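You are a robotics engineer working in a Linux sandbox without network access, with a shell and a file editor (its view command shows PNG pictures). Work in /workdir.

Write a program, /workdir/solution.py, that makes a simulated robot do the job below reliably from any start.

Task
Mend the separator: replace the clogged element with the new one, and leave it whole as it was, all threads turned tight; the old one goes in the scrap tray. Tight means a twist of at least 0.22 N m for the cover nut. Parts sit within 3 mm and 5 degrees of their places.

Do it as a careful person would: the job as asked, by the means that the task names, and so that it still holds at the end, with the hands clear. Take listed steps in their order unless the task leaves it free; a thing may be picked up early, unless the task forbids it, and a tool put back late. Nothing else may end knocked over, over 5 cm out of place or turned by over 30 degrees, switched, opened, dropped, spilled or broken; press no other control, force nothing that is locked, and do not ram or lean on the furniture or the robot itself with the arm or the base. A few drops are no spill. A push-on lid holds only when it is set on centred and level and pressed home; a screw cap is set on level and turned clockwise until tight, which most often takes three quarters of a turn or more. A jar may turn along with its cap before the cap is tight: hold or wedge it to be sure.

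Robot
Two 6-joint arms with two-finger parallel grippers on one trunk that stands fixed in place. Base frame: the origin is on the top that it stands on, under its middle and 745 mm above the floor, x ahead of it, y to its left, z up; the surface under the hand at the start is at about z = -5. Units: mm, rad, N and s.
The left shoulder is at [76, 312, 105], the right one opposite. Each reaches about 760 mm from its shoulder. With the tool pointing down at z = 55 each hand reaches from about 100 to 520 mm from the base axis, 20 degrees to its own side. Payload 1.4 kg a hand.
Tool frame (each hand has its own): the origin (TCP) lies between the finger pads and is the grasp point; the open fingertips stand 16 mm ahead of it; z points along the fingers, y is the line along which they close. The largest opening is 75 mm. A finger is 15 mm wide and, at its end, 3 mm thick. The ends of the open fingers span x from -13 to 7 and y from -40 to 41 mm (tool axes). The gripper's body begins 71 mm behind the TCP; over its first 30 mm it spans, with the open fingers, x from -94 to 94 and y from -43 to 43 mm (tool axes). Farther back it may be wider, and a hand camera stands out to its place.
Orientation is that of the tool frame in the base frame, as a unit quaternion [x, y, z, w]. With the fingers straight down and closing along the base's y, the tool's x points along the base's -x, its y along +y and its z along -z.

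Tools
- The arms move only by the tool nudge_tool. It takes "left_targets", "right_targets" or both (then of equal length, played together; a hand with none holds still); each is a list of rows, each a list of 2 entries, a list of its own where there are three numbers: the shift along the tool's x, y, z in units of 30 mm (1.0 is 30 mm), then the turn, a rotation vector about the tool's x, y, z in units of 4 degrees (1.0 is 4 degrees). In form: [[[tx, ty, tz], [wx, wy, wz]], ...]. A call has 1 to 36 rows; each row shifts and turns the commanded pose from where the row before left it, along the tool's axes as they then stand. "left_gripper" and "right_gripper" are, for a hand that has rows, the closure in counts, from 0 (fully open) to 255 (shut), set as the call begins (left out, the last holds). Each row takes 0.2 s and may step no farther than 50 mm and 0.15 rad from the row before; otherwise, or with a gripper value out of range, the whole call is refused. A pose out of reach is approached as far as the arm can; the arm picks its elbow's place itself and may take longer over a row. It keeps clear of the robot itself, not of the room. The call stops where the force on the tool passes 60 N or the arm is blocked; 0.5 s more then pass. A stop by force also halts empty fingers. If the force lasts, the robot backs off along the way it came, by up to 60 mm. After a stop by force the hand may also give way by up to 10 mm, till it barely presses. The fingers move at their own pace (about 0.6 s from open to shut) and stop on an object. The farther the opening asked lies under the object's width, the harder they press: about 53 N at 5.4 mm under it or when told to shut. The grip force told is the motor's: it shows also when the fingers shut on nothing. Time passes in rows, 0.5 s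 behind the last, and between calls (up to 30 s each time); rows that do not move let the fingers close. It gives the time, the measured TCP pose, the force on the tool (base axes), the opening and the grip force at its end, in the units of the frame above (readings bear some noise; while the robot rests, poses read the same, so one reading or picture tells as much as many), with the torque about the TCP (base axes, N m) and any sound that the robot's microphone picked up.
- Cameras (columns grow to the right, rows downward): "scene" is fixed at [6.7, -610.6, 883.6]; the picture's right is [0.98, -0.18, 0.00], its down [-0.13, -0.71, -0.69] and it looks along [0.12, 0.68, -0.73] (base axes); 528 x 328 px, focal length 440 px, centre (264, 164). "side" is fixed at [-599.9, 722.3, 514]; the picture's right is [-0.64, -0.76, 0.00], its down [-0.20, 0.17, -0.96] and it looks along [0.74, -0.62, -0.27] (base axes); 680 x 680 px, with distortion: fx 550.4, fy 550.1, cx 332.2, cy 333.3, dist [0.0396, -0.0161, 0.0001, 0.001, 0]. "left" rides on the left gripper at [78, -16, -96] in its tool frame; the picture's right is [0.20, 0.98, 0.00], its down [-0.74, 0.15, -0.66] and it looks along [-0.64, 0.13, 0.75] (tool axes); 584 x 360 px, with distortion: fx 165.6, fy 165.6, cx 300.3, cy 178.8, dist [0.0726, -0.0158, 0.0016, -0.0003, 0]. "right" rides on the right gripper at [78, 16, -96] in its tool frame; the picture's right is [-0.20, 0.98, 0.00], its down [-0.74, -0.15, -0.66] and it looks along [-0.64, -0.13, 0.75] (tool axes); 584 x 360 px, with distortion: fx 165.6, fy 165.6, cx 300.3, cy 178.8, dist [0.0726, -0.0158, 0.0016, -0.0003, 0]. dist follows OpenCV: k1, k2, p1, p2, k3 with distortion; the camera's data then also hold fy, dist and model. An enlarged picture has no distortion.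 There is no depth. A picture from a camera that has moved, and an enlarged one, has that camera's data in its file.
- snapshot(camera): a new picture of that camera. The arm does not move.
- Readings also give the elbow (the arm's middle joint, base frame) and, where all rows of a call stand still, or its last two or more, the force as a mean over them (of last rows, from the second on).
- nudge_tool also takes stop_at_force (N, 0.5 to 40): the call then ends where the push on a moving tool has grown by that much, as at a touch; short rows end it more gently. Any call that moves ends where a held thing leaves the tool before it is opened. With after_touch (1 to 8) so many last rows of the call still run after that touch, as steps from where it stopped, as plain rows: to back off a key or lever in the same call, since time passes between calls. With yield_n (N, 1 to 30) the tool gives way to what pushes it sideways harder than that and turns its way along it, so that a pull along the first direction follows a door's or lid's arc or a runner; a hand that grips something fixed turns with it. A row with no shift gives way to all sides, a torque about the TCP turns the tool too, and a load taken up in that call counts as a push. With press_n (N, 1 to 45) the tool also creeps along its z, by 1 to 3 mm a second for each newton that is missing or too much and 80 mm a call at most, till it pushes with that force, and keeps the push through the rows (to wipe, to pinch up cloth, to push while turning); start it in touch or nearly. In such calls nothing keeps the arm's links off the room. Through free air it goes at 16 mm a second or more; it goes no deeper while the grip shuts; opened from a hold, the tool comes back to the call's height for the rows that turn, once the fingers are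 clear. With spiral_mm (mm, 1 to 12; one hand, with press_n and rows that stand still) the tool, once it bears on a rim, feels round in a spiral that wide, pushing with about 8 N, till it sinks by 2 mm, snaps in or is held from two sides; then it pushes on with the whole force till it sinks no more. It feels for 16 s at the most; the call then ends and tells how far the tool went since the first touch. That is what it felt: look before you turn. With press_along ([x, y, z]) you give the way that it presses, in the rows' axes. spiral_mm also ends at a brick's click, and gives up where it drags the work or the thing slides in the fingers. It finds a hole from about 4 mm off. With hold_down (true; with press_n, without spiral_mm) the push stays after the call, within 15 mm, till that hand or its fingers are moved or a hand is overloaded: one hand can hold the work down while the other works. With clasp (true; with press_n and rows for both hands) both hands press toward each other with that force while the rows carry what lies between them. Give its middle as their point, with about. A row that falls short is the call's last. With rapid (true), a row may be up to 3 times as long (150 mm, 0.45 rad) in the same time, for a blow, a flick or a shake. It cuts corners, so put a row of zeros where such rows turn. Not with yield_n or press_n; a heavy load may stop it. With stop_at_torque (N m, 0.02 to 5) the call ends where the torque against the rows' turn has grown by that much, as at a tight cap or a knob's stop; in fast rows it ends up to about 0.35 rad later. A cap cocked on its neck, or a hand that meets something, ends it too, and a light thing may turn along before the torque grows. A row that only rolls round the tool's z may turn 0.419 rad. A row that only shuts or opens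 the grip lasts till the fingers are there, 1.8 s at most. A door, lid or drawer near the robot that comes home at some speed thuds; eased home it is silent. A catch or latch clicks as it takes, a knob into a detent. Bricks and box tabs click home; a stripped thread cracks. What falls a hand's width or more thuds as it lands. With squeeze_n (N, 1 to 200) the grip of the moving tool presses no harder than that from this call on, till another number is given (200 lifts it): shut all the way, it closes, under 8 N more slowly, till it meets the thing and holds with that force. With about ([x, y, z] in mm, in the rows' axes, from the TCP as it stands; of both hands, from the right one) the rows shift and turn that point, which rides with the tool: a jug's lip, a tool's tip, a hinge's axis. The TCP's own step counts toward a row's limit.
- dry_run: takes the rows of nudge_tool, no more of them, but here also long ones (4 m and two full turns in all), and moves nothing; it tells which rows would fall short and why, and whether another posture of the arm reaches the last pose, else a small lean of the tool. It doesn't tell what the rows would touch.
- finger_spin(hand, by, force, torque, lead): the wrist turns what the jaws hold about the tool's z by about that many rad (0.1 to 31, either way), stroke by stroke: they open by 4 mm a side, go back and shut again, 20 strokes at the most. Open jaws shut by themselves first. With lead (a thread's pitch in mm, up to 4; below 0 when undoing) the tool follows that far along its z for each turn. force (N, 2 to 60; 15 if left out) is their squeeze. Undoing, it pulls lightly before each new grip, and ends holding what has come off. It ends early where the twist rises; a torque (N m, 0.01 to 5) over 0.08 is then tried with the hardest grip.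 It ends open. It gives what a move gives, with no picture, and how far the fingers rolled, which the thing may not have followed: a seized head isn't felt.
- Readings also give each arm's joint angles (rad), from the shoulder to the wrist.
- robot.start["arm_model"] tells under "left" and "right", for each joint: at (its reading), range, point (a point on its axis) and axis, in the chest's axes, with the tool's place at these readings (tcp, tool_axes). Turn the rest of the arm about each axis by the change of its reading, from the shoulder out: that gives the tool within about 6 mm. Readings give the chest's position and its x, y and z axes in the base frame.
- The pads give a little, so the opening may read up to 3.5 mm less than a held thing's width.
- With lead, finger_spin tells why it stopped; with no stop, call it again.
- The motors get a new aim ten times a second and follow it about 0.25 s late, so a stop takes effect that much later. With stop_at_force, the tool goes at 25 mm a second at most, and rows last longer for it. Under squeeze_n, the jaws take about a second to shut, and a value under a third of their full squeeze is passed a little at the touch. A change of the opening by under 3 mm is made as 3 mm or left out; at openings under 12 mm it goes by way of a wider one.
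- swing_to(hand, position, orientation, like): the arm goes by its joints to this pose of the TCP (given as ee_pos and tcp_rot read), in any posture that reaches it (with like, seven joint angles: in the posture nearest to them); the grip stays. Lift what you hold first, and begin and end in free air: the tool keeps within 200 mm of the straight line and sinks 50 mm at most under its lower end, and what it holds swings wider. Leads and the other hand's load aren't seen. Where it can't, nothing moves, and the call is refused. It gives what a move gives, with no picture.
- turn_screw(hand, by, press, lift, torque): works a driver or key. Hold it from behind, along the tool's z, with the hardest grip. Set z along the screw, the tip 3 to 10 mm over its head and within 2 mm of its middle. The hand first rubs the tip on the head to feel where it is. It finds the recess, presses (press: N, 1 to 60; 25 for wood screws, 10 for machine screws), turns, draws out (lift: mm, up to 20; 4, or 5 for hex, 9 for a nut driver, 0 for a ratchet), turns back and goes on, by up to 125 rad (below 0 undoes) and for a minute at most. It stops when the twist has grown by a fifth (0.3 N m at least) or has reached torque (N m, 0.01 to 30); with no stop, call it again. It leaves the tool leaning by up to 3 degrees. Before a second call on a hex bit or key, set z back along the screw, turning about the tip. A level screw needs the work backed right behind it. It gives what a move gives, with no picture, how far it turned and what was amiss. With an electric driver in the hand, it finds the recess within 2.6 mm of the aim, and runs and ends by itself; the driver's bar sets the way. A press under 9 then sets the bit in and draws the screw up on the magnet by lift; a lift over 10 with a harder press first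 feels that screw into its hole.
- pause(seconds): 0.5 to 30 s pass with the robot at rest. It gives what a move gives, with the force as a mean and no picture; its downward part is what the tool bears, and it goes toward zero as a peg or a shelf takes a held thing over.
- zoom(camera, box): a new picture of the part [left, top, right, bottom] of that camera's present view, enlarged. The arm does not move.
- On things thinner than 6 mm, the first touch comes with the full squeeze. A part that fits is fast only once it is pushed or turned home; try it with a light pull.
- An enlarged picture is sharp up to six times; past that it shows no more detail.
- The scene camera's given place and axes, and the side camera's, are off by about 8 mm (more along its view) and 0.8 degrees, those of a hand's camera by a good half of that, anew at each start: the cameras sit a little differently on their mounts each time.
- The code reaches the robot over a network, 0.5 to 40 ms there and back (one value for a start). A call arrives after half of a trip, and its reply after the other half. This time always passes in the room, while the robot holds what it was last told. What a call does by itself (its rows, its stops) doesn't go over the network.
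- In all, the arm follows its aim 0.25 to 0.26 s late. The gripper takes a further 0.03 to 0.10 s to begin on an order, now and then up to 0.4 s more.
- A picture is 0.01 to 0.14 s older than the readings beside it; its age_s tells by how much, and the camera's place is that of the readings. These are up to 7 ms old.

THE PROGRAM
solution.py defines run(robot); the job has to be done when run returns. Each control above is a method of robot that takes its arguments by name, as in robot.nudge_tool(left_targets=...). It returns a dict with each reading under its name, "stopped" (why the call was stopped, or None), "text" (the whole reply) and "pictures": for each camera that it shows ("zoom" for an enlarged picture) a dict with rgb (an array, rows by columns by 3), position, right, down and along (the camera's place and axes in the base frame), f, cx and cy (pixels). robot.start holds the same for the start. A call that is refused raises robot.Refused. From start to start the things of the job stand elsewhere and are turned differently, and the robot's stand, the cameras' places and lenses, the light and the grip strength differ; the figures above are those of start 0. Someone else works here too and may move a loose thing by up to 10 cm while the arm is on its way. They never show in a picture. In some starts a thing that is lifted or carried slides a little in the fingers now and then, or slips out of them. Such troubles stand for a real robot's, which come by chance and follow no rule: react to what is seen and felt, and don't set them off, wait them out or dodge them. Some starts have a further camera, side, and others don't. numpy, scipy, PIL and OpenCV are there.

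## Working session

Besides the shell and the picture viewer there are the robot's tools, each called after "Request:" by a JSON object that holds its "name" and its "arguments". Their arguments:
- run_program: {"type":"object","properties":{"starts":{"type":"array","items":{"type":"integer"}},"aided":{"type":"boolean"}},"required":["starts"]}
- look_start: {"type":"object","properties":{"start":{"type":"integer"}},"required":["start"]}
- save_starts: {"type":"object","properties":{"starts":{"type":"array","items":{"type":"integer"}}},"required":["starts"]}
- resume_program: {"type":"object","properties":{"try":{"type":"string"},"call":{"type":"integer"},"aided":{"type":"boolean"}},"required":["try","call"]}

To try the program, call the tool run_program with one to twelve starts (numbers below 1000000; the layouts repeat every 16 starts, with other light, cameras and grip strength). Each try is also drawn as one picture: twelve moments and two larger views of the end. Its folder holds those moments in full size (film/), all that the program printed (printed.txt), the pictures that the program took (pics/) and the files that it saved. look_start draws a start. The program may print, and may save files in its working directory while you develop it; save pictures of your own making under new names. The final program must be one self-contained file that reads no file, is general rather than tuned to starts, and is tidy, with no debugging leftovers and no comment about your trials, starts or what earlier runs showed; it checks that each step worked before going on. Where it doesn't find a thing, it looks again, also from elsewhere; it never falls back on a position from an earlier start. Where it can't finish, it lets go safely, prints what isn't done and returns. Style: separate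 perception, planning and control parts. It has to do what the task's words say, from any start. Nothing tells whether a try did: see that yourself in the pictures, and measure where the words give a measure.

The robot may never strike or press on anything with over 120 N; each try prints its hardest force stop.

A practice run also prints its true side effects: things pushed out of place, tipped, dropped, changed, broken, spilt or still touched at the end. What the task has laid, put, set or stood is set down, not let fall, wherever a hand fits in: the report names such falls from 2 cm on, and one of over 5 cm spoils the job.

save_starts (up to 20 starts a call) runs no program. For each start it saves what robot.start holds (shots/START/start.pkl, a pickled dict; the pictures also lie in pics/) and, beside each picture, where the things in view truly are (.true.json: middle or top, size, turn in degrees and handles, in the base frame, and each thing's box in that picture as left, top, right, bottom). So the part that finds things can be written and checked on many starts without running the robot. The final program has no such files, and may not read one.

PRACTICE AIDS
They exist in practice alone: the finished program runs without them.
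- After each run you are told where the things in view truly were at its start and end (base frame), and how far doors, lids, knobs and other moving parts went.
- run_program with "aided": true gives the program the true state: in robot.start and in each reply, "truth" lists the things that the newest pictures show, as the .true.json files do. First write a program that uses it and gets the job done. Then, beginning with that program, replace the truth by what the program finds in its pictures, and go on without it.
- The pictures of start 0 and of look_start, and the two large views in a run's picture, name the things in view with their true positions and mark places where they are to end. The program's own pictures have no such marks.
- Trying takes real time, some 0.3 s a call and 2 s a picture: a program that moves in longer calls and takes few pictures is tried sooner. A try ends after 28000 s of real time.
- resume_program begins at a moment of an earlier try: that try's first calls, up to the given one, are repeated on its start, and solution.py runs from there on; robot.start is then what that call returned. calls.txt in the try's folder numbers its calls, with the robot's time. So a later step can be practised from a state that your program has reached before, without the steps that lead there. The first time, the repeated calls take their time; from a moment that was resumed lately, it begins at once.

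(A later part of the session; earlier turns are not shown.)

```bash
cd /workdir && cat parts/60_plan.py parts/62_sites.py parts/64_planner.py
```

```text
# =============================================================================
# Planning: free space and paths
# =============================================================================

def arm_spheres(hand, opening, load=()):
    """Spheres that enclose an arm and the points `load` in its hand: link, centre at zero angles, radius."""
    spheres = [(1, 20, 0, z, 42) for z in (70, 120, 170, 220)] + [(2, 20, 0, 264, 50)]
    spheres += [(2, x, 0, 324, 38) for x in (60, 110, 160, 210)]
    spheres += [(3, 265, 0, 324, 42), (3, 265, 0, 285, 38), (3, 325, 0, 250, 42), (4, 265, 0, 250, 36)]
    tool = [(x, y, -67, 20) for x in (-10, -44, -78) for y in (-30, 0, 30)]
    tool += [(-44, 0, z, 36) for z in (-95, -130)] + [(-80, 0, -95, 18)]
    tool += [(x, -SIDE[hand] * y, z, r) for x, y, z, r in ((82, 16, -101, 26), (50, 11, -108, 14), (20, 6, -112, 14))]
    finger = ((2, 2, 11, 6), (0, 3, 0, 8), (-2, 5, -15, 10), (-3, 8, -30, 12), (-4, 11, -47, 14),
              (-14, 3, -5, 6), (-24, 6, -20, 9), (-33, 10, -38, 14), (-60, 12, -48, 15), (-84, 12, -50, 15))
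    tool += [(x, side * (opening / 2 + y), z, r) for x, y, z, r in finger for side in (1, -1)]
    tool = np.array(tool + [(*point, 1) for point in load], float)
    spheres = np.vstack([spheres, np.column_stack([np.full(len(tool), 5), apply(HOME_TCP, tool[:, :3]), tool[:, 3]])])
    return spheres[:, 0].astype(int), spheres[:, 1:4], spheres[:, 4]


def sphere_centres(chain, q, links, centres):
    frames = np.array(chain.frames(q))[links]
    return np.einsum("nij,nj->ni", frames[:, :3, :3], centres) + frames[:, :3, 3]


def robot_hulls(idle, idle_angles):
    """The camera mast, the arms' foot plates and the arm that is not at work."""
    hulls = [prism(56, -20, 50), prism(46, 50, 105), np.vstack([prism(24, 95, 96), prism(24, 0, 1, (-190, 0, 570))])]
    hulls += [box((20, 100), 300 * side + np.array([-105, 105]), (-20, 26)) for side in SIDE.values()]
    hulls.append(prism(55, -120, 50, arm_base(idle.hand)))
    links, centres, radii = arm_spheres(idle.hand, FULL_OPENING)
    corners = sphere_centres(idle.true, idle_angles, links, centres)[:, None] + radii[:, None, None] * box(*[(-1, 1)] * 3)
    return hulls + [corners[chosen].reshape(-1, 3) for chosen in (links == 1, links == 2, links > 2)]


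class Obstacles:
    """Convex bodies on a level table."""

    def __init__(self, table, hulls):
        self.table = table
        faces = [np.unique(ConvexHull(hull).equations.round(4), axis=0) for hull in hulls]
        self.faces = np.vstack(faces)
        self.firsts = np.cumsum([0] + [len(f) for f in faces[:-1]])

    def distance(self, points):
        outside = np.maximum.reduceat(points @ self.faces[:, :3].T + self.faces[:, 3], self.firsts, axis=1)
        return outside.min(axis=1)


class FreeSpace:
    """Tells how well an arm, with its opening and load, keeps off obstacles, itself and its joints' ends."""

    def __init__(self, kinematics, obstacles, opening, load=()):
        self.kinematics, self.obstacles, self.hand = kinematics, obstacles, kinematics.hand
        self.links, self.centres, self.radii = arm_spheres(self.hand, opening, load)
        self.joint_reserve = 0.03

    def joint_room(self, q):
        """How far the joints are from their ends, and the wrist from the shoulder's axis."""
        motors = q - self.kinematics.offsets
        steps, pitches = np.diff(JOINT_POINTS[:5], axis=0), np.cumsum(np.r_[0, q[1:4]])
        reach = steps[:, 0] @ np.cos(pitches) + steps[:, 2] @ np.sin(pitches)
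        return min((motors - JOINT_LOW).min(), (JOINT_HIGH - motors).min(), motors[2] + 1.1, (reach - 40) / 170)

    def clearance(self, q, table=True):
        if q is None or self.joint_room(q) < self.joint_reserve:
            return -np.inf
        points = sphere_centres(self.kinematics.true, q, self.links, self.centres)
        room = self.obstacles.distance(points)
        if table:
            room = np.minimum(room, points[:, 2] - self.obstacles.table)
        hand = self.links == 5
        own = np.vstack([points[self.links == 1], arm_base(self.hand), arm_base(self.hand) - 55 * UP])
        room[hand] = np.minimum(room[hand], (length(points[hand, None] - own) - [46, 46, 46, 46, 62, 62]).min(axis=1))
        return (room - self.radii).min()

    def way_out(self, tool):
        """How far the tool has to rise to be clear of everything."""
        self.joint_reserve, rises = -0.02, np.arange(0, 200, 10)
        return rises[np.argmax([min(self.clearance(self.kinematics.true.inverse(raised(tool, rise))), 22) for rise in rises])]

    def sees(self, q, targets, spare):
        """Whether the camera has the points in view, past the arm and past all obstacles farther than `spare` from them."""
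        camera = self.kinematics.true.forward(q) @ self.kinematics.mount
        local, eye = apply(inv(camera), targets), camera[:3, 3]
        if (np.abs(local[:, :2]) > local[:, 2:] * [1.4, 0.92]).any():
            return False
        ends = targets + spare * unit(eye - targets)
        lines = np.vstack(np.linspace(eye + 50 * unit(ends - eye), ends, 20))
        own = sphere_centres(self.kinematics.true, q, self.links, self.centres)
        return self.obstacles.distance(lines).min() > 5 and (length(lines[:, None] - own) - self.radii).min() > 16

    def passes(self, a, b, margin):
        """Whether the straight way between two sets of joint angles keeps the margin."""
        span = np.abs(b - a) @ [550, 600, 480, 270, 200, 150]
        t = 0.0
        while t < 1:
            room = self.clearance(a + t * (b - a))
            if room < margin:
                return False
            t += (room - margin + 4) / max(span, 1e-6)
        return True

    def path(self, start, goal):
        """Joint angles to go through on the way to `goal`, with as wide a margin as can be had."""
        self.joint_reserve = min(self.joint_reserve, self.joint_room(start) - 0.001)
        ends = min(self.clearance(start), self.clearance(goal)) - 1.5
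        if self.clearance(goal) > 0 and np.isfinite(ends):
            for margin in sorted({min(ends, wanted) for wanted in (28, 18, 10)}, reverse=True):
                found = self.plain_way(start, goal, margin) or self.grow_trees(start, goal, margin)
                if found:
                    return self.shorten(found, margin)[1:]
        raise Trouble("no free way for the arm")

    def plain_way(self, start, goal, margin):
        """The straight way, or else the lowest one that goes up, across and down."""
        if self.passes(start, goal, margin):
            return [start, goal]
        chain = self.kinematics.true
        ends = [chain.forward(q) for q in (start, goal)]
        for level in max(tool[2, 3] for tool in ends) + np.arange(0, 150, 35):
            way = [start, *(chain.inverse(raised(tool, level - tool[2, 3])) for tool in ends), goal]
            if all(self.clearance(q) > margin for q in way) and all(self.passes(a, b, margin) for a, b in zip(way, way[1:])):
                return way
        return None

    def grow_trees(self, start, goal, margin):
        trees = [[start]], [[goal]]
        for attempt in range(1500):
            tree, other = trees[attempt % 2], trees[1 - attempt % 2]
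            scatter = (0.15 + attempt / 1500) * RANDOM.normal(size=6) * [0.7, 1, 1, 0.7, 0.5, 0.5]
            sample = start + RANDOM.random() * (goal - start) + scatter
            branch = min(tree, key=lambda way: length(way[-1] - sample))
            sample = branch[-1] + (sample - branch[-1]) * min(1, 0.4 / length(sample - branch[-1]))
            if self.clearance(sample) > margin and self.passes(branch[-1], sample, margin):
                tree.append(branch + [sample])
                rest = min(other, key=lambda way: length(way[-1] - sample))
                if self.passes(sample, rest[-1], margin):
                    way = tree[-1] + rest[::-1]
                    return way if way[0] is start else way[::-1]
        return None

    def shorten(self, way, margin):
        short = [way[0]]
        while len(way) > 1:
            reach = next(i for i in range(len(way) - 1, 0, -1) if i == 1 or self.passes(way[0], way[i], margin))
            short, way = short + [way[reach]], way[reach:]
        return short


# =============================================================================
# Planning: where to look from, how to grip and where to put things
# =============================================================================

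def viewpoints(space, targets, spare, distances, elevations, count):
    """Joint angles, clearance and camera place of postures from which the hand camera has a free view of the targets."""
    kinematics, found = space.kinematics, []
    for _ in range(150 * count):
        elevation = RANDOM.uniform(*elevations)
        sight = np.cos(elevation) * around(RANDOM.uniform(-np.pi, np.pi)) - np.sin(elevation) * UP
        eye = targets.mean(axis=0) - RANDOM.uniform(*distances) * sight
        past_fingers = unit([RANDOM.uniform(-0.9, 0.9), RANDOM.uniform(-0.65, -0.1), 1.0])
        axes = rot(RANDOM.uniform(-np.pi, np.pi) * sight) @ rot(np.pi * unit(past_fingers + sight))
        q = kinematics.true.inverse(pose(eye, axes) @ inv(kinematics.mount))
        room = space.clearance(q)
        if room > 25 and space.joint_room(q) > 0.1 and space.sees(q, targets, spare):
            found.append((q, room, eye))
            if len(found) == count:
                break
    return found


def spread_out(candidates, target, count):
    """Of the viewpoints, a few that look from directions far apart, in the order of the arm's swing."""
    sights, chosen = np.array([unit(eye - target) for _, _, eye in candidates]), [0]
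    while len(chosen) < min(count, len(candidates)):
        chosen.append((sights @ sights[chosen].T).max(axis=1).argmin())
    return sorted((candidates[i][0] for i in chosen), key=lambda q: q[0]) if candidates else []


@dataclass
class Grip:
    """How a round part is taken: across its axis. Leans are angles between tool and axis, in degrees."""
    height: float               # where on the part's axis
    depth: float                # how far ahead of the TCP
    width: float
    opening: float
    squeeze: float
    mass: float
    usual: tuple                # the least, the liked and the greatest usual lean
    possible: tuple             # the least and the greatest lean at which the hand clears the part

    def tool(self, place, heading, lean):
        """The tool's pose for a part at `place`; heading and lean (rad) are reckoned in the part's frame."""
        return place @ tool_pose(self.height * UP, heading, lean) @ pose((-1, 0, -self.depth))

    def choices(self):
        """The leans (rad) to choose from, each with its drawback, the least drawback first."""
        least, liked, greatest = self.usual
        leans = np.arange(self.possible[0], self.possible[1] + 1, 8)
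        drawbacks = 0.4 * np.minimum(abs(leans - liked), 60) + 40 * ((leans < least) | (leans > greatest))
        return [(np.radians(leans[i]), drawbacks[i]) for i in np.argsort(drawbacks)]


ELEMENT_GRIP = Grip(height=58, depth=5, width=57, opening=75, squeeze=20, mass=0.08, usual=(10, 34, 66), possible=(-110, 106))
COVER_GRIP = Grip(height=106, depth=10, width=35, opening=60, squeeze=50, mass=0.18, usual=(24, 56, 72), possible=(-48, 88))
NUT_GRIP = Grip(height=16.5, depth=5, width=38, opening=58, squeeze=25, mass=0.03, usual=(8, 40, 40), possible=(-176, 176))
GRIPS = {OLD: ELEMENT_GRIP, NEW: ELEMENT_GRIP, COVER: COVER_GRIP, NUT: NUT_GRIP}


@dataclass
class Site:
    """A pose where a part is taken or put."""
    space: FreeSpace
    grip: Grip
    place: np.ndarray
    standoff: float             # how far the empty hand rises to be clear of the part
    rise: float                 # how far the part rises to be free
    whim: float = 0.0           # the chance part of the merits
    known: dict = field(default_factory=dict)

    BEST = 47.0

    def merit(self, tool):
        space, room, joint_room = self.space, 35.0, 0.2
        for height in (0, self.rise, self.rise / 2):
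            q = space.kinematics.true.inverse(raised(tool, height))
            if space.clearance(q) < 1:
                return -np.inf
            room, joint_room = min(room, space.clearance(q, table=False)), min(joint_room, space.joint_room(q) - 0.03)
        return room + 60 * joint_room - 6 * (abs(q[4]) + abs(q[5])) - 15 * abs(tool[2, 1]) - self.whim * RANDOM.random()

    def tools(self, lean):
        """Merit and pose of the tool for all headings that work, the best first."""
        if lean not in self.known:
            headings = bearing(self.place[2]) + np.arange(40) * np.pi / 20
            rated = [(self.merit(tool), tool) for tool in (self.grip.tool(self.place, heading, lean) for heading in headings)]
            self.known[lean] = sorted((item for item in rated if np.isfinite(item[0])), key=lambda item: -item[0])
        return self.known[lean]


def plan_transfer(source, goal, allowed=lambda tool: True):
    """Merit and tool pose for the best way to take a part at one site so that it can be put at the other."""
    best = -np.inf, None
    for lean, drawback in source.grip.choices():
        if 2 * Site.BEST - drawback > best[0] and source.tools(lean) and goal.tools(lean):
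            ends = [next((item for item in site.tools(lean) if allowed(item[1])), (-np.inf, None)) for site in (source, goal)]
            best = max(best, (ends[0][0] + ends[1][0] - drawback, ends[0][1]), key=lambda item: item[0])
    return best


def plan_strokes(space, place):
    """The lean, and the first and last heading, of the widest swing that the hand can give the nut."""
    grip, best = NUT_GRIP, (0.4, None)
    headings = bearing(place - arm_base(space.hand)) + np.radians(np.arange(-78, 79, 3))

    def is_free(tool):
        postures = [space.kinematics.true.inverse(raised(tool, height)) for height in (0, 40)]
        return all(space.clearance(q) > 18 and space.joint_room(q) > 0.06 for q in postures)

    for lean, drawback in grip.choices()[:5]:
        for free, run in itertools.groupby(headings, key=lambda heading: is_free(grip.tool(pose(place), heading, lean))):
            run = list(run)
            if free and run[-1] - run[0] - 0.03 * drawback > best[0]:
                best = run[-1] - run[0] - 0.03 * drawback, (lean, run[0], run[-1])
    if best[1] is None:
        raise Trouble("no room to turn the nut")
    return best[1]


def free_spots(space, radius, known_table, reserved, near, whim):
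    """Merit and place of free spots on the table, the best first. The table is known to reach the points `known_table`."""
    edges = ConvexHull(known_table[:, :2]).equations
    low, high = known_table.min(axis=0), known_table.max(axis=0)
    spots = box(np.arange(low[0], high[0], 15), np.arange(low[1], high[1], 15), (space.obstacles.table,))
    reach = length((spots - arm_base(space.hand))[:, :2])
    inside = -(spots[:, :2] @ edges[:, :2].T + edges[:, 2]).max(axis=1) - radius
    free = np.min([body.distance(spots + z * UP) for body in (space.obstacles, reserved) for z in (5, 60, 120)], axis=0) - radius
    merits = np.minimum(free, 60) + 0.3 * np.minimum(inside, 60) - 0.05 * length(spots - near) - 0.1 * abs(reach - 370)
    merits -= 2 * whim * RANDOM.random(len(spots))
    merits[(inside < 0) | (free < 12) | (reach < 170) | (reach > 570)] = -np.inf
    while np.isfinite(merits.max()):
        spot = spots[merits.argmax()]
        yield merits.max(), spot
        merits[length(spots - spot) < 40] = -np.inf


# =============================================================================
# Planning: the moves of the parts and their order
# =============================================================================

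class Planner:
    """Decides how, and where to, the parts are moved."""

    def __init__(self, kinematics, scene, fixtures, known_table):
        self.kinematics, self.scene, self.fixtures, self.known_table = kinematics, scene, fixtures, known_table
        self.whim = 0.0         # raised after a setback, so that the next plan is another one

    def space(self, opening=FULL_OPENING, load=(), without=(), floor=0.0):
        obstacles = Obstacles(self.scene.table + floor, self.fixtures + self.scene.hulls(without))
        return FreeSpace(self.kinematics, obstacles, opening, load)

    def site(self, shape, place):
        scene, grip = self.scene, GRIPS[shape]
        standoff = grip.width / 2 + 28 if tilt_of(place) > 0.4 else shape.height - grip.height + 40
        without, rise = [shape], standoff
        if scene.at_stud(place):
            without, rise = without + scene.stack(), max(scene.table + STUD_TIP + 22 - place[2, 3], 35)
        return Site(self.space(grip.opening, without=without), grip, place, standoff, rise, self.whim)

    def reserved(self, shape):
        """The room that the hand will need for the other parts."""
        scene, stud = self.scene, pose(self.scene.on_stud(SEAT))
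        moves = [(OLD, stud, stud), (OLD, scene.home(OLD), stud)]
        moves += [(part, scene.places[part], scene.home(part)) for part in (NEW, COVER, NUT) if part not in [shape] + scene.stack()]
        tools = [plan_transfer(self.site(part, place), self.site(part, goal))[1] for part, place, goal in moves]
        zones = [apply(tool, box((-90, 100), (-45, 45), (-125, -75))) for tool in tools if tool is not None]
        return Obstacles(scene.table, zones + self.fixtures)

    def spots(self, shape, radius, count):
        """Merit and place of the best spots on the table for a part."""
        scene = self.scene
        table = np.vstack(scene.hulls() + [self.known_table])
        spots = free_spots(self.space(without=[shape]), radius, table, self.reserved(shape), scene.on_stud(0), self.whim)
        return list(itertools.islice(spots, count))

    def parking(self, shape):
        """Where to stand a part that is taken off the separator."""
        source = self.site(shape, self.scene.places[shape])
        spots = self.spots(shape, shape.radius, 8)
        if not spots:
            raise Trouble(f"no free spot for the {shape.name}")
        return pose(max(spots, key=lambda item: item[0] + plan_transfer(source, self.site(shape, pose(item[1])))[0])[1])

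    def stops(self, shape):
        """Sites where a part may be set down for a new grip: standing ones first, then lying ones."""
        for _, spot in self.spots(shape, shape.radius, 8):
            yield self.site(shape, pose(spot))
        for (_, spot), direction in itertools.product(self.spots(shape, shape.size, 4), np.arange(12) * np.pi / 6):
            yield self.site(shape, shape.resting(spot, 90, direction))

    def route(self, shape, goal, allowed):
        """The tool pose with which to take a part, and where to bring it: to the goal, or else to a stop on the way."""
        source, target = self.site(shape, self.scene.places[shape]), self.site(shape, goal)
        tool = plan_transfer(source, target, allowed)[1]
        if tool is not None:
            return tool, goal
        ways = [(plan_transfer(source, stop)[0] + plan_transfer(stop, target)[0], stop) for stop in self.stops(shape)]
        for merit, stop in sorted(ways, key=lambda item: -item[0]):
            tool = plan_transfer(source, stop, allowed)[1]
            if np.isfinite(merit) and tool is not None:
                return tool, stop.place
        raise Trouble(f"no way to move the {shape.name}")

    def refuge(self, shape, lean):
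        """Where to set down a part that is held at this lean."""
        for stop in self.stops(shape):
            if stop.tools(lean):
                return stop.place
        raise Trouble(f"no place to set the {shape.name} down")


def next_step(scene):
    """What is to be done next, and with which part; None when the job is done."""
    stack, order = scene.stack()[1:], [NEW, COVER, NUT]
    while stack and stack[0] is order[0] and scene.is_home(stack[0]) and (stack[0], scene.thread) != (NUT, "jammed"):
        stack, order = stack[1:], order[1:]
    if stack and stack not in (order[:1], [OLD]):
        return "park", stack[-1]
    if not scene.is_home(OLD):
        return "bring home", OLD
    if order:
        return "bring home", order[0]
    return None if scene.thread == "tight" else ("tighten", NUT)
```

```bash
cd /workdir && cat parts/70_arm.py parts/75_observer.py
```

```text
# =============================================================================
# Control: the arm and its camera
# =============================================================================

class Arm:
    """Moves one arm to true poses, making up for its calibration and for the friction and droop of its soft joints."""

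    ROWS_PER_CALL = 36
    FRICTION = np.radians([0.1, 0.25, 0.3, 0.25, 0.2, 0.25])
    GIVE_PER_NM = 1 / np.array([80, 80, 80, 9, 9, 9])

    def __init__(self, robot, hand):
        self.robot, self.hand, self.reply = robot, hand, robot.start
        self.kinematics = Kinematics(hand, robot.start)
        self.lens = robot.start["pictures"][hand]
        self.payload = 0.0
        self.take_up(self.reading)

    def take_up(self, aim):
        """Goes on from a commanded pose that the robot has set itself."""
        self.aim = aim
        self.wanted = self.led = self.kinematics.read.inverse(aim)
        self.droop, self.trend = np.zeros(6), np.zeros(6)

    @property
    def reading(self):
        return read_pose(self.reply, self.hand)

    @property
    def motors(self):
        return self.kinematics.read.inverse(self.reading)

    @property
    def tool(self):
        """Where the tool truly is."""
        return self.kinematics.true_pose(self.reading)

    @property
    def angles(self):
        return self.kinematics.true_angles(self.wanted)

    @property
    def target(self):
        """Where the tool is meant to be."""
        return self.kinematics.true.forward(self.angles)

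    @property
    def opening(self):
        return self.reply[self.hand + "_gripper_width"]

    @property
    def twist(self):
        """The torque that resists a clockwise turn about the vertical."""
        return self.reply[self.hand + "_ft_torque"][2]

    def rows(self, aims):
        moves = [six_of(inv(before) @ after) for before, after in zip([self.aim] + aims, aims)]
        return {self.hand + "_targets": [[(move[:3] / 30).tolist(), (np.degrees(move[3:]) / 4).tolist()] for move in moves]}

    def send(self, aims, **options):
        """Plays commanded poses, one a row."""
        aims = [part for pair in zip([self.aim] + aims, aims) for part in steps_between(*pair, 45, 0.145)]
        for first in range(0, len(aims), self.ROWS_PER_CALL):
            batch = aims[first:first + self.ROWS_PER_CALL]
            self.command("nudge_tool", batch[-1], **self.rows(batch), **options)

    def command(self, control, aim, **arguments):
        try:
            self.reply = getattr(self.robot, control)(**arguments)
        except self.robot.Refused as refusal:
            self.wanted = self.motors
            raise Refusal(f"a move was refused: {refusal}")
        self.aim = aim
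        if self.reply["stopped"]:
            self.take_up(self.reading)
            raise Stopped(self.reply["stopped"])

    def swing(self, aim, **options):
        """An absolute move through free air; after it the commanded pose is known exactly."""
        orientation = Rotation.from_matrix(aim[:3, :3]).as_quat().tolist()
        self.command("swing_to", aim, hand=self.hand, position=aim[:3, 3].tolist(), orientation=orientation, **options)

    def resync(self):
        """Clears what relative moves and corrections have added to the commanded pose."""
        self.droop = np.zeros(6)
        with contextlib.suppress(Refusal):
            self.swing(self.aim_at(self.angles), like=self.reply[self.hand + "_joint angles"])

    def may_reach(self, tool):
        """Asks the robot whether it would let the tool take this pose."""
        aim = self.kinematics.read.forward(self.kinematics.motor_angles(self.kinematics.true.inverse(tool)))
        return "no clear posture" not in self.robot.dry_run(**self.rows([aim]))["text"]

    def open(self, opening):
        if abs(opening - self.opening) > 2:
            self.send([self.aim] * 2, **{self.hand + "_gripper": int(round(255 * (1 - opening / FULL_OPENING)))})

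    def shut(self, squeeze):
        self.send([self.aim] * 5, squeeze_n=squeeze, **{self.hand + "_gripper": 255})

    def aim_at(self, q):
        """Makes `q` the next target, and returns the pose to command for it."""
        read = self.kinematics.read
        self.wanted = self.kinematics.motor_angles(q)
        led = self.wanted + self.droop - self.GIVE_PER_NM * read.torques(q, [(5, self.payload, HOME_TCP[:3, 3])])
        self.trend, self.led = np.clip(self.trend + (led - self.led) / 0.004, -1, 1), led
        return read.forward(np.clip(led + self.FRICTION * self.trend, JOINT_LOW, JOINT_HIGH))

    def follow(self, tools, **options):
        postures = [self.kinematics.true.inverse(tool) for tool in tools]
        if any(q is None for q in postures):
            raise Trouble("a pose is out of reach")
        self.send([self.aim_at(q) for q in postures], **options)

    def line(self, goal):
        self.follow(steps_between(self.target, goal, 12, 0.08))

    def sweep(self, goal):
        """Goes straight in joint space, easing in and out."""
        start = self.angles
        for count in itertools.count(1):
            shares = np.arange(count + 1) / count
            shares -= 0.6 * np.sin(2 * np.pi * shares) / (2 * np.pi)
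            tools = [self.kinematics.true.forward(start + t * (goal - start)) for t in shares]
            if (np.array([apart(a, b) for a, b in zip(tools, tools[1:])]) < [32, 0.125]).all():
                return self.follow(tools[1:])

    def travel(self, space, goal):
        way = space.path(self.angles, goal)
        if np.abs(self.wanted - self.motors + self.droop).max() > 0.012:
            self.resync()
        for q in way:
            self.sweep(q)

    def learn_droop(self):
        self.droop = np.clip(self.droop + 0.5 * (self.wanted - self.motors), -0.1, 0.1)

    def glide(self, goal, step, lag, corrected=True):
        """Goes straight in short steps. Returns False where the tool is held back by more than `lag`."""
        way = unit((goal - self.target)[:3, 3])
        for tool in steps_between(self.target, goal, step, 0.05):
            if corrected:
                self.learn_droop()
            self.follow([tool])
            if (tool - self.tool)[:3, 3] @ way > lag:
                return False
        return True

    def settle(self, goal, tolerance, point=(0, 0, 0)):
        """Goes to a goal in free air and corrects the aim till `point` of the tool frame rests there."""
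        self.line(goal)
        for _ in range(5):
            if length(apply(goal, point) - apply(self.tool, point)) < tolerance and apart(goal, self.tool)[1] < 0.012 * tolerance:
                break
            self.learn_droop()
            self.follow([goal])

    def relax(self):
        """Stays where the tool is, neither pushing nor carrying."""
        self.payload, self.led, self.trend = 0.0, self.motors + self.droop, np.zeros(6)
        self.follow([self.tool])

    def look(self, points=None):
        """A picture enlarged on the given points, or a wide one."""
        size = np.array(self.lens["rgb"].shape[1::-1])
        low, high = np.zeros(2), size
        if points is not None:
            local = apply(inv(self.tool @ self.kinematics.mount), points)
            pixels = [self.lens["cx"], self.lens["cy"]] + self.lens["f"] * local[:, :2] / np.maximum(local[:, 2:], 10.0)
            low, high = np.clip([pixels.min(axis=0), pixels.max(axis=0)], 0, size)
            half = size / 2 * np.clip(((high - low + 8) / size).max(), 1 / 6, 1)
            middle = np.clip((low + high) / 2, half, size - half)
            low, high = middle - half, middle + half
        reply = self.robot.zoom(camera=self.hand, box=[int(round(v)) for v in (*low, *high)])
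        return View(reply["pictures"]["zoom"], self.kinematics, self.opening)


# =============================================================================
# Control: looking
# =============================================================================

# High postures of the right arm, from which its camera covers the table
SURVEY = np.array([
    (0.0, -0.1, -0.25, -0.12, 0.85, -1.5), (0.0, -0.5, -0.05, -0.45, 0.0, 0.0), (0.1, -0.5, 0.0, -0.12, -0.85, 1.5),
    (0.1, 0.3, -0.7, -0.12, -0.95, 1.3), (0.55, 0.2, -0.7, -0.4, -0.6, -0.6), (0.6, -0.15, -0.2, -0.12, -0.85, 1.5),
    (0.7, -0.8, 0.05, -0.15, 0.0, 0.0), (1.0, -0.5, 0.05, -0.12, -0.8, 1.7), (1.05, 0.25, -0.75, -0.12, -0.5, 1.2),
    (1.2, -0.3, -0.2, -0.3, 0.0, 0.0), (1.4, -0.6, 0.05, -0.4, 0.7, 0.6), (1.5, 0.3, -0.7, -0.12, 0.95, -1.3),
    (1.5, -0.45, 0.0, -0.12, 0.85, -1.5), (0.8, -0.1, -0.25, -0.12, 0.85, -1.7)])
TABLE_MIDDLE, TABLE_RADIUS = np.array([300.0, -50.0, 0.0]), 480.0


@dataclass
class Observer:
    """Takes the hand camera where it has to look, and keeps the scene up to date."""
    arm: Arm
    scene: Scene
    planner: Planner

    def survey(self):
        """Calibrates the arm and finds the things on the table."""
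        arm, places, calibration = self.arm, self.scene.places, Calibration(self.arm.kinematics)
        views, about = calibration.views, pose(TABLE_MIDDLE + self.scene.table * UP)
        for postures in (SURVEY, SURVEY[::-1] - [0.2, 0, 0, 0, 0, 0]):
            for q in postures:
                arm.sweep(q)
                calibration.add(arm.look())
            calibration.solve()
            sightings = {shape: fit(shape, search(shape, about, TABLE_RADIUS, views), views, doubt_of(3, 5, 0, 0.03))
                         for shape in (BASE, NEW, TRAY, LEAFLET)}
            missing = [shape.name for shape, sighting in sightings.items() if sighting.score < 0.15]
            if not missing:
                break
        else:
            raise Trouble(f"the {missing[0]} is not to be found")
        places.update({shape: sighting.place for shape, sighting in sightings.items()})
        places.update({shape: raised(places[BASE], height) for shape, height in ((OLD, SEAT), (COVER, SEAT), (NUT, NUT_SEAT))})
        self.measure_separator(calibration)
        for shape in (NEW, TRAY, LEAFLET):
            places[shape][2, 3] = self.scene.table
            places[shape] = fit(shape, places[shape], views, doubt_of(4, 0, 0, 0.02)).place

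    def measure_separator(self, calibration):
        """Looks at the separator from close by, which also sharpens the calibration where the work is done."""
        arm, scene, places = self.arm, self.scene, self.scene.places
        middle, space, details = scene.on_stud(70), self.planner.space(), {}
        options = viewpoints(space, middle + np.outer([-60, 0, 70], UP), 90, (190, 300), (0.5, 1.1), 100)
        for _ in self.tour(spread_out([option for option in options if option[1] > 40], middle, 7)):
            calibration.add(arm.look())
            view = details[len(calibration.views) - 1] = arm.look(np.vstack(scene.hulls((NEW, TRAY, LEAFLET))))
            sighting = fit(BASE, places[BASE], [view], doubt_of(4, 4, 0.02, 0.02), scene.others(BASE))
            view.shift(places[BASE] @ inv(sighting.place))
        if not details:
            raise Trouble("the arm cannot get near the separator")
        nut = inv(places[BASE]) @ fit(NUT, raised(places[NUT], 1), list(details.values()), doubt_of(0, 2.5, 0, 0.6)).place
        whole, element = joined(BASE, NUT, nut), [(OLD, places[OLD])]
        for index, view in details.items():
            calibration.add_sighting(index, view.camera, fit(whole, places[BASE], [view], doubt_of(2, 2, 0.015, 0.015), element))
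        base = calibration.solve(places[BASE])
        places.update({BASE: base, OLD: raised(base, SEAT), COVER: raised(base, SEAT), NUT: base @ nut})

    def tour(self, postures):
        """Halts at each of the postures that the arm can get to."""
        for q in postures:
            try:
                self.arm.travel(self.planner.space(self.arm.opening), q)
            except Trouble:
                continue
            yield q

    def look_round(self, centre, size, count):
        """Pictures of a place from different sides, with the arm higher than any loose part."""
        options = viewpoints(self.planner.space(floor=90), centre[None], size + 15, (0.5 * size + 150, 380), (0.55, 1.25), 50)
        return [self.arm.look(prism(size, -min(size, 70), min(size, 70), centre)) for _ in self.tour(spread_out(options, centre, count))]

    def leads(self, shape):
        """Where a thing may be: at its last place, round about there, or anywhere on the table."""
        last = self.scene.places[shape]
        yield last
        views = self.look_round(shape.middle(last), 140 + shape.size, 4)
        if views:
            yield from self.scene.candidates(shape, shape.middle(last), 140, views)[:2]
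        views = [self.arm.look() for _ in self.tour(SURVEY)]
        if views:
            yield from self.scene.candidates(shape, TABLE_MIDDLE, TABLE_RADIUS, views)[:3]

    def locate(self, shape):
        """Looks for a thing and notes its place. Returns whether it was found."""
        for guess in self.leads(shape):
            views = self.look_round(shape.middle(guess), 20 + shape.size, 3)
            place = self.scene.recognise(shape, guess, views) if views else None
            if place is not None:
                self.scene.places[shape] = place
                return True
        return False

    def sight(self, shape, guess, doubt, by_stud):
        """Measures a thing that is before or between the fingers: against the hand, or else against the stud."""
        scene, middle = self.scene, shape.middle(guess)
        frame = apply(guess, np.vstack(shape.hulls))
        frame += 15 * unit(frame - middle)
        if scene.at_stud(guess):
            low = np.clip(guess[2, 3] - scene.table - 60, SEAT, 110)
            frame = np.vstack([frame, prism(35, low, STUD_TIP + 5, scene.on_stud(0))])
        view = self.arm.look(frame).between_fingers()
        if by_stud and scene.at_stud(guess):
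            scene.register(view, shape, guess, 1.2)
        for widening in (1, 3):
            sighting = fit(shape, guess, [view], widening * doubt, scene.others(shape))
            if sighting.is_sure:
                return sighting.place
        raise Trouble(f"the {shape.name} is not where it should be")

    def check(self, shape, by_stud=False):
        """Measures a resting thing that is before the fingers, and notes its place."""
        guess = self.scene.places[shape]
        place = self.scene.places[shape] = self.sight(shape, guess, level_doubt(shape, guess, 2.2, 1.2), by_stud)
        return place
```

```bash
cd /workdir && cat parts/80_handler.py parts/85_nut.py parts/90_job.py
```

```text
# =============================================================================
# Control: taking, carrying and putting parts
# =============================================================================

# The heights at which a part has to enter something on its way down the stud, each with the play that it has there
GATES = {NEW: ((STUD_TIP, 3.0), (TUBE_TOP, 1.5)), COVER: ((ELEMENT_TOP, 4.0), (COVER_ON_STUD, 2.5)), NUT: ((STUD_TIP, 2.5),)}
PECKS = ((-0.2, 0), (-1, 0), (1, 0), (-2, 0), (2, 0), (-0.5, 1), (-0.5, -1), (-3, 0), (3, 0))


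@dataclass
class Handler:
    arm: Arm
    scene: Scene
    planner: Planner
    observer: Observer
    held: Shape = None
    grip: np.ndarray = None     # the held part's pose in the tool frame

    @property
    def place(self):
        return self.arm.tool @ self.grip

    @property
    def lean(self):
        return np.arctan2(-self.grip[0, 2], -self.grip[2, 2])

    def is_holding(self):
        return self.held is not None and abs(self.arm.opening - GRIPS[self.held].width) < 6

    def space(self):
        if not self.held:
            return self.planner.space(self.arm.opening)
        points = np.vstack(self.held.hulls + [prism(self.held.radius / 2, 0, 0)[:12], np.zeros(3)])
        return self.planner.space(self.arm.opening, apply(self.grip, points))

    def go(self, tool):
        self.arm.travel(self.space(), self.arm.kinematics.true.inverse(tool))

    def back_off(self):
        start = self.arm.target
        self.arm.glide(raised(start, self.space().way_out(start)), 12, 25, corrected=False)

    def tool_for(self, place):
        """The nearest tool pose that has the held part at `place`."""
        return aligning(self.arm.target @ self.grip, place) @ self.arm.target

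    def grasp(self, shape, squeeze):
        self.arm.shut(squeeze)
        if abs(self.arm.opening - GRIPS[shape].width) > 3.5:
            raise Trouble(f"the fingers missed the {shape.name}")

    def take(self, shape, tool):
        """Takes a part with the tool pose planned for it, and lifts it free."""
        arm, site = self.arm, self.planner.site(shape, self.scene.places[shape])
        arm.open(site.grip.opening)
        self.go(raised(tool, site.standoff))
        arm.settle(arm.target, 2.0)
        for height, tolerance in ((10, 2.6), (0, 1.2)):
            arm.settle(raised(aligning(site.place, self.observer.check(shape)) @ tool, height), tolerance)
        self.grasp(shape, site.grip.squeeze)
        self.lift(shape, site.rise)

    def lift(self, shape, rise):
        arm, start = self.arm, self.arm.target
        self.held, self.grip = shape, inv(arm.tool) @ self.scene.places.pop(shape)
        arm.payload = GRIPS[shape].mass
        if not arm.glide(raised(start, 12), 5, 25) or not arm.glide(raised(start, rise), 12, 25):
            self.lower(start @ self.grip)
            self.let_go(self.place)
            raise Trouble(f"the {shape.name} does not come up")
        self.regard()

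    def regard(self):
        """Looks how the part sits in the fingers. Where the picture does not tell, what was known holds."""
        if not self.is_holding():
            raise Trouble(f"the {self.held.name} has slipped out")
        loose = adjoint(inv(self.grip)) @ np.diag([2, 1.5, 2, 0.01, 0.04, 0.01])
        slide, spin = np.r_[3 * self.place[2, :3], 0, 0, 0], np.r_[np.zeros(5), self.held.symmetry / 4]
        with contextlib.suppress(Trouble):
            seen = self.observer.sight(self.held, self.place, np.column_stack([loose, slide, spin]), by_stud=True)
            self.grip = inv(self.arm.tool) @ seen
        return self.place

    def carry(self, goal):
        """Brings the held part over its goal."""
        arm, site, space = self.arm, self.planner.site(self.held, goal), self.space()
        for _, tool in site.tools(self.lean):
            q = arm.kinematics.true.inverse(aligning(tool @ self.grip, raised(goal, site.rise)) @ tool)
            if space.clearance(q) > 1 and arm.may_reach(tool):
                arm.travel(space, q)
                return self.regard()
        raise Trouble(f"no way to put the {self.held.name} there")

    def lower(self, goal, guided=False):
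        """Lowers the held part till it bears on something, and returns whether that is near the goal."""
        arm, tool, friction = self.arm, self.tool_for(goal), 5 if guided else 0
        if arm.target[2, 3] < tool[2, 3] + 5 or arm.glide(raised(tool, 5), 9, 7 + friction, not guided):
            arm.glide(raised(tool, -14), 2.5, 4 + friction, not guided)
        return (arm.tool - tool)[2, 3] < 8 or (self.regard() - goal)[2, 3] < 8

    def release(self, place):
        self.scene.places[self.held], opening = place, GRIPS[self.held].opening
        self.held = None
        self.arm.relax()
        self.arm.open(opening)

    def let_go(self, goal):
        """Leaves the part, which rests about as at `goal`, and looks where it has come to stand."""
        shape, place = self.held, aligning(self.place, pose(self.place[:3, 3], goal[:3, :3])) @ self.place
        self.release(place)
        self.arm.line(raised(self.arm.target, self.planner.site(shape, place).standoff))
        self.observer.check(shape, by_stud=True)

    def put(self, goal):
        self.carry(goal)
        if not self.lower(goal):
            raise Trouble(f"something is in the way of the {self.held.name}")
        self.let_go(goal)

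    def centre(self, goal):
        for _ in range(3):
            self.arm.settle(self.tool_for(goal), 0.9, self.grip[:3, 3])
            place = self.regard()
            if length((place - goal)[:2, 3]) < 1.3 and tilt_of(place) < 0.03:
                break

    def wiggle(self):
        """Keeps up the push while the hand circles and sways a little, so that the part finds its way in."""
        start, shares = self.arm.target, np.linspace(0, 1, 20)
        sways = around(5 * np.pi * shares) * np.sqrt(np.abs(np.sin(np.pi * shares)))[:, None]
        self.arm.follow([pose(start[:3, 3] + 2 * sway, rot(0.035 * sway) @ start[:3, :3]) for sway in sways])

    def sinks(self, place, depth):
        self.arm.glide(self.tool_for(raised(place, -depth - 4)), 3, 5)
        return self.place[2, 3] < place[2, 3] - depth

    def enter(self, gate, play, depth):
        """Lowers the held part past a gate, trying round about if it catches."""
        across = rot(heading_of(self.arm.target) * UP)[:, :2]
        for peck in PECKS:
            place = pose(self.scene.on_stud(gate) + play * across @ peck)
            self.centre(raised(place, 7))
            if self.sinks(place, depth):
                return
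            self.wiggle()
            if self.sinks(place, depth):
                return
            self.arm.glide(self.tool_for(raised(place, 7)), 6, 25)
        raise Trouble(f"the {self.held.name} does not go on")

    def mount(self):
        """Puts the held part onto the stud."""
        shape, scene = self.held, self.scene
        goal = scene.home(shape)
        self.carry(goal)
        for gate, play in GATES[shape]:
            self.arm.glide(self.tool_for(pose(scene.on_stud(gate + 7))), 10, 9)
            if self.place[2, 3] > scene.table + gate + 22:
                raise Trouble(f"the {shape.name} catches on the stud")
            self.enter(gate, play, min(5, (gate - shape.perches[0]) / 2))
            self.regard()
        if not self.lower(pose(np.r_[(self.arm.target @ self.grip)[:2, 3], goal[2, 3]]), guided=True):
            raise Trouble(f"the {shape.name} does not go home")
        self.wiggle()
        self.let_go(goal)

    def free_hand(self):
        """After a setback: sets down what is still held, and takes the open hand up and away."""
        if self.is_holding():
            self.back_off()
            self.put(self.planner.refuge(self.held, self.lean))
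        elif self.held:
            fall = self.place[2, 3] - self.scene.table - (self.held.perches[0] if self.scene.at_stud(self.place) else 0)
            self.release(raised(self.place, -fall))
        self.arm.open(FULL_OPENING)
        self.back_off()

    def abandon(self):
        """Sets what is still held on whatever is below it, and takes the hand away."""
        if self.is_holding():
            self.lower(raised(self.place, self.scene.table - self.place[2, 3]))
            self.release(self.place)
        self.free_hand()


# =============================================================================
# Control: turning the nut
# =============================================================================

class NutTurner:
    """Turns the nut on the stud stroke by stroke, by swinging the leaning hand round it."""

    HARD_SQUEEZE = 50.0
    SNUG_TWIST = 0.28
    FIRM_TWIST = 0.6            # as read: the twist asked for, with a reserve for the joints' friction

    def __init__(self, handler):
        self.handler, self.arm, self.scene = handler, handler.arm, handler.scene
        space = handler.planner.space(NUT_GRIP.opening, without=self.scene.stack())
        self.lean, self.first, self.last = plan_strokes(space, self.scene.on_stud(NUT_SEAT))
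        self.lead = PITCH * (self.last - self.first) / (2 * np.pi)
        self.most_strokes = int(2 * (THREAD_START - NUT_SEAT) / self.lead)

    @property
    def height(self):
        return self.scene.height(NUT)

    def reckon(self, rise):
        self.scene.places[NUT] = raised(self.scene.places[NUT], rise)

    def measure(self):
        self.scene.places[NUT] = self.handler.observer.sight(NUT, self.scene.places[NUT], doubt_of(0.7, 2, 0, 0.5), by_stud=True)

    def tool(self, heading, above=1.0):
        return NUT_GRIP.tool(pose(self.scene.on_stud(self.height + above)), heading, self.lean)

    def approach(self):
        heading = (self.first + self.last) / 2
        self.arm.open(NUT_GRIP.opening)
        self.handler.go(self.tool(heading, 38))
        self.measure()
        self.arm.settle(self.tool(heading), 2.0)

    def regrip(self, heading, squeeze):
        arm = self.arm
        arm.open(NUT_GRIP.opening)
        turn = wrap(heading - heading_of(arm.target))
        arm.follow([self.tool(heading - t * turn) for t in np.linspace(1, 0, 2 + int(abs(turn) / 0.135))])
        if length((arm.target - arm.tool)[:3, 3]) > 2.2:
            arm.settle(arm.target, 1.5)
        self.handler.grasp(NUT, squeeze)

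    def swing(self, heading, rise=0.0, rest=0, **options):
        start, centre = self.arm.target, self.scene.on_stud(0)
        turn = wrap(heading - heading_of(start))
        count = 1 + int(max(abs(turn) / 0.135, abs(rise) / 4))
        shares = np.minimum(np.arange(1, count + rest + 1) / count, 1)
        self.arm.follow([raised(swivel(centre, t * turn) @ start, t * rise) for t in shares], **options)

    def unscrew(self):
        """Turns the nut off and lifts it free. Near the thread's end each stroke pulls lightly, to feel it come loose."""
        self.approach()
        self.scene.thread = "loose"
        for stroke in range(self.most_strokes):
            self.regrip(self.first, self.HARD_SQUEEZE if stroke < 2 or self.height < NUT_SEAT + 2 else NUT_GRIP.squeeze)
            low = self.arm.tool[2, 3]
            self.swing(self.last, 6 if self.height > NUT_SEAT + 6 else self.lead)
            if self.arm.tool[2, 3] > low + 2.5:
                self.reckon(self.arm.tool[2, 3] - low)
                self.measure()
                if self.height > THREAD_START:
                    return self.handler.lift(NUT, STUD_TIP + 22 - self.height)
            else:
                self.reckon(self.lead)
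                if stroke % 5 == 1:
                    self.measure()
        raise Trouble("the nut does not come off")

    def run_down(self):
        """A quick stroke. Returns whether the nut seems to have met the cover."""
        self.regrip(self.last, NUT_GRIP.squeeze)
        try:
            self.swing(self.first, -1, stop_at_torque=self.SNUG_TWIST)
        except Stopped:
            return True
        self.reckon(-self.lead)
        return self.height < NUT_SEAT - 1

    def wrench(self):
        """A slow stroke with a hard grip. Returns whether the nut withstood a firm twist."""
        self.regrip(self.last, self.HARD_SQUEEZE)
        for heading in np.arange(self.last - 0.06, self.first, -0.06):
            self.swing(heading, rest=3)
            if self.arm.twist > self.FIRM_TWIST:
                self.arm.relax()
                return True
        return False

    def tighten(self):
        self.approach()
        firm = False
        for stroke in range(self.most_strokes):
            snug = self.run_down()
            if snug or stroke % 5 == 3:
                self.measure()
            firm = snug and self.wrench() and self.wrench()
            if firm:
                break
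        self.arm.open(NUT_GRIP.opening)
        self.arm.line(raised(self.arm.target, 38))
        self.measure()
        self.scene.thread = "tight" if firm and self.height < NUT_SEAT + 2.5 else "jammed"
        if self.scene.thread == "jammed":
            raise Trouble("the nut does not come tight on the cover")


# =============================================================================
# The job
# =============================================================================

RAISED = np.array([0.0, -0.5, 0.0, -0.2, 0.0, 0.0])
ASIDE = np.array([1.0, -0.15, -0.3, -0.2, 0.0, 0.0])


class Job:
    """The right arm does the work, while the left one keeps out of its way."""

    MOST_STEPS = 30

    def __init__(self, robot):
        self.arm, self.idle, self.scene = Arm(robot, "right"), Arm(robot, "left"), Scene()
        known_table = np.vstack([box((20, 100), (-400, 400), (0,)), prism(70, 0, 1, self.arm.tool[:3, 3])])
        self.planner = Planner(self.arm.kinematics, self.scene, robot_hulls(self.idle.kinematics, ASIDE), known_table)
        self.observer = Observer(self.arm, self.scene, self.planner)
        self.handler = Handler(self.arm, self.scene, self.planner, self.observer)
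        self.part = NUT         # the part that was last worked on

    def raise_arms(self):
        for arm in (self.idle, self.arm):
            arm.sweep(arm.angles + [0, -0.3, -0.3, 0, 0, 0])
            arm.swing(arm.kinematics.read.forward(np.r_[arm.motors[0], RAISED[1:]]))
            arm.take_up(arm.aim)
        self.idle.sweep(ASIDE)

    def move(self, part, goal):
        scene, handler = self.scene, self.handler
        if part is NUT and NUT in scene.stack():
            NutTurner(handler).unscrew()
        else:
            tool, goal = self.planner.route(part, goal, self.arm.may_reach)
            handler.take(part, tool)
        if not scene.at_stud(goal):
            return handler.put(goal)
        handler.mount()
        if not scene.is_home(part):
            raise Trouble(f"the {part.name} does not sit right")

    def perform(self, action, part):
        self.part = part
        if action == "tighten":
            NutTurner(self.handler).tighten()
            for shape in (TRAY, OLD):
                self.observer.locate(shape)
        else:
            self.move(part, self.planner.parking(part) if action == "park" else self.scene.home(part))
            if part is OLD and self.scene.is_home(OLD):
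                self.observer.check(TRAY)

    def recover(self):
        """Frees the hand, and looks afresh for the part in question and for all that stands loose."""
        self.handler.free_hand()
        if not self.observer.locate(self.part):
            raise Trouble(f"the {self.part.name} is not to be found")
        for shape in (NEW, OLD, COVER, NUT, TRAY):
            if shape is not self.part and (shape not in self.scene.stack() or (shape, self.scene.thread) == (COVER, "jammed")):
                self.observer.locate(shape)

    def work(self):
        """Does whatever the state of things calls for, till the separator is mended."""
        setbacks = 0
        for _ in range(self.MOST_STEPS):
            try:
                self.planner.whim = 6.0 * setbacks
                if setbacks:
                    self.recover()
                step = next_step(self.scene)
                if step is None:
                    return
                self.perform(*step)
                setbacks = 0
            except Trouble as trouble:
                print(f"Setback: {trouble}")
                setbacks += 1
                if setbacks > 5:
                    return

    def undone(self):
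        items = [f"the {part.name} is not in its place" for part in (OLD, NEW, COVER, NUT) if not self.scene.is_home(part)]
        return items + ["the nut is not tight"] * (self.scene.thread != "tight")


def run(robot):
    job = Job(robot)
    try:
        job.raise_arms()
        job.observer.survey()
        job.work()
        job.handler.abandon()
    except Trouble as trouble:
        print(f"Stopped: {trouble}")
    print("Not done: " + "; ".join(job.undone()) if job.undone() else "The separator is mended.")
```

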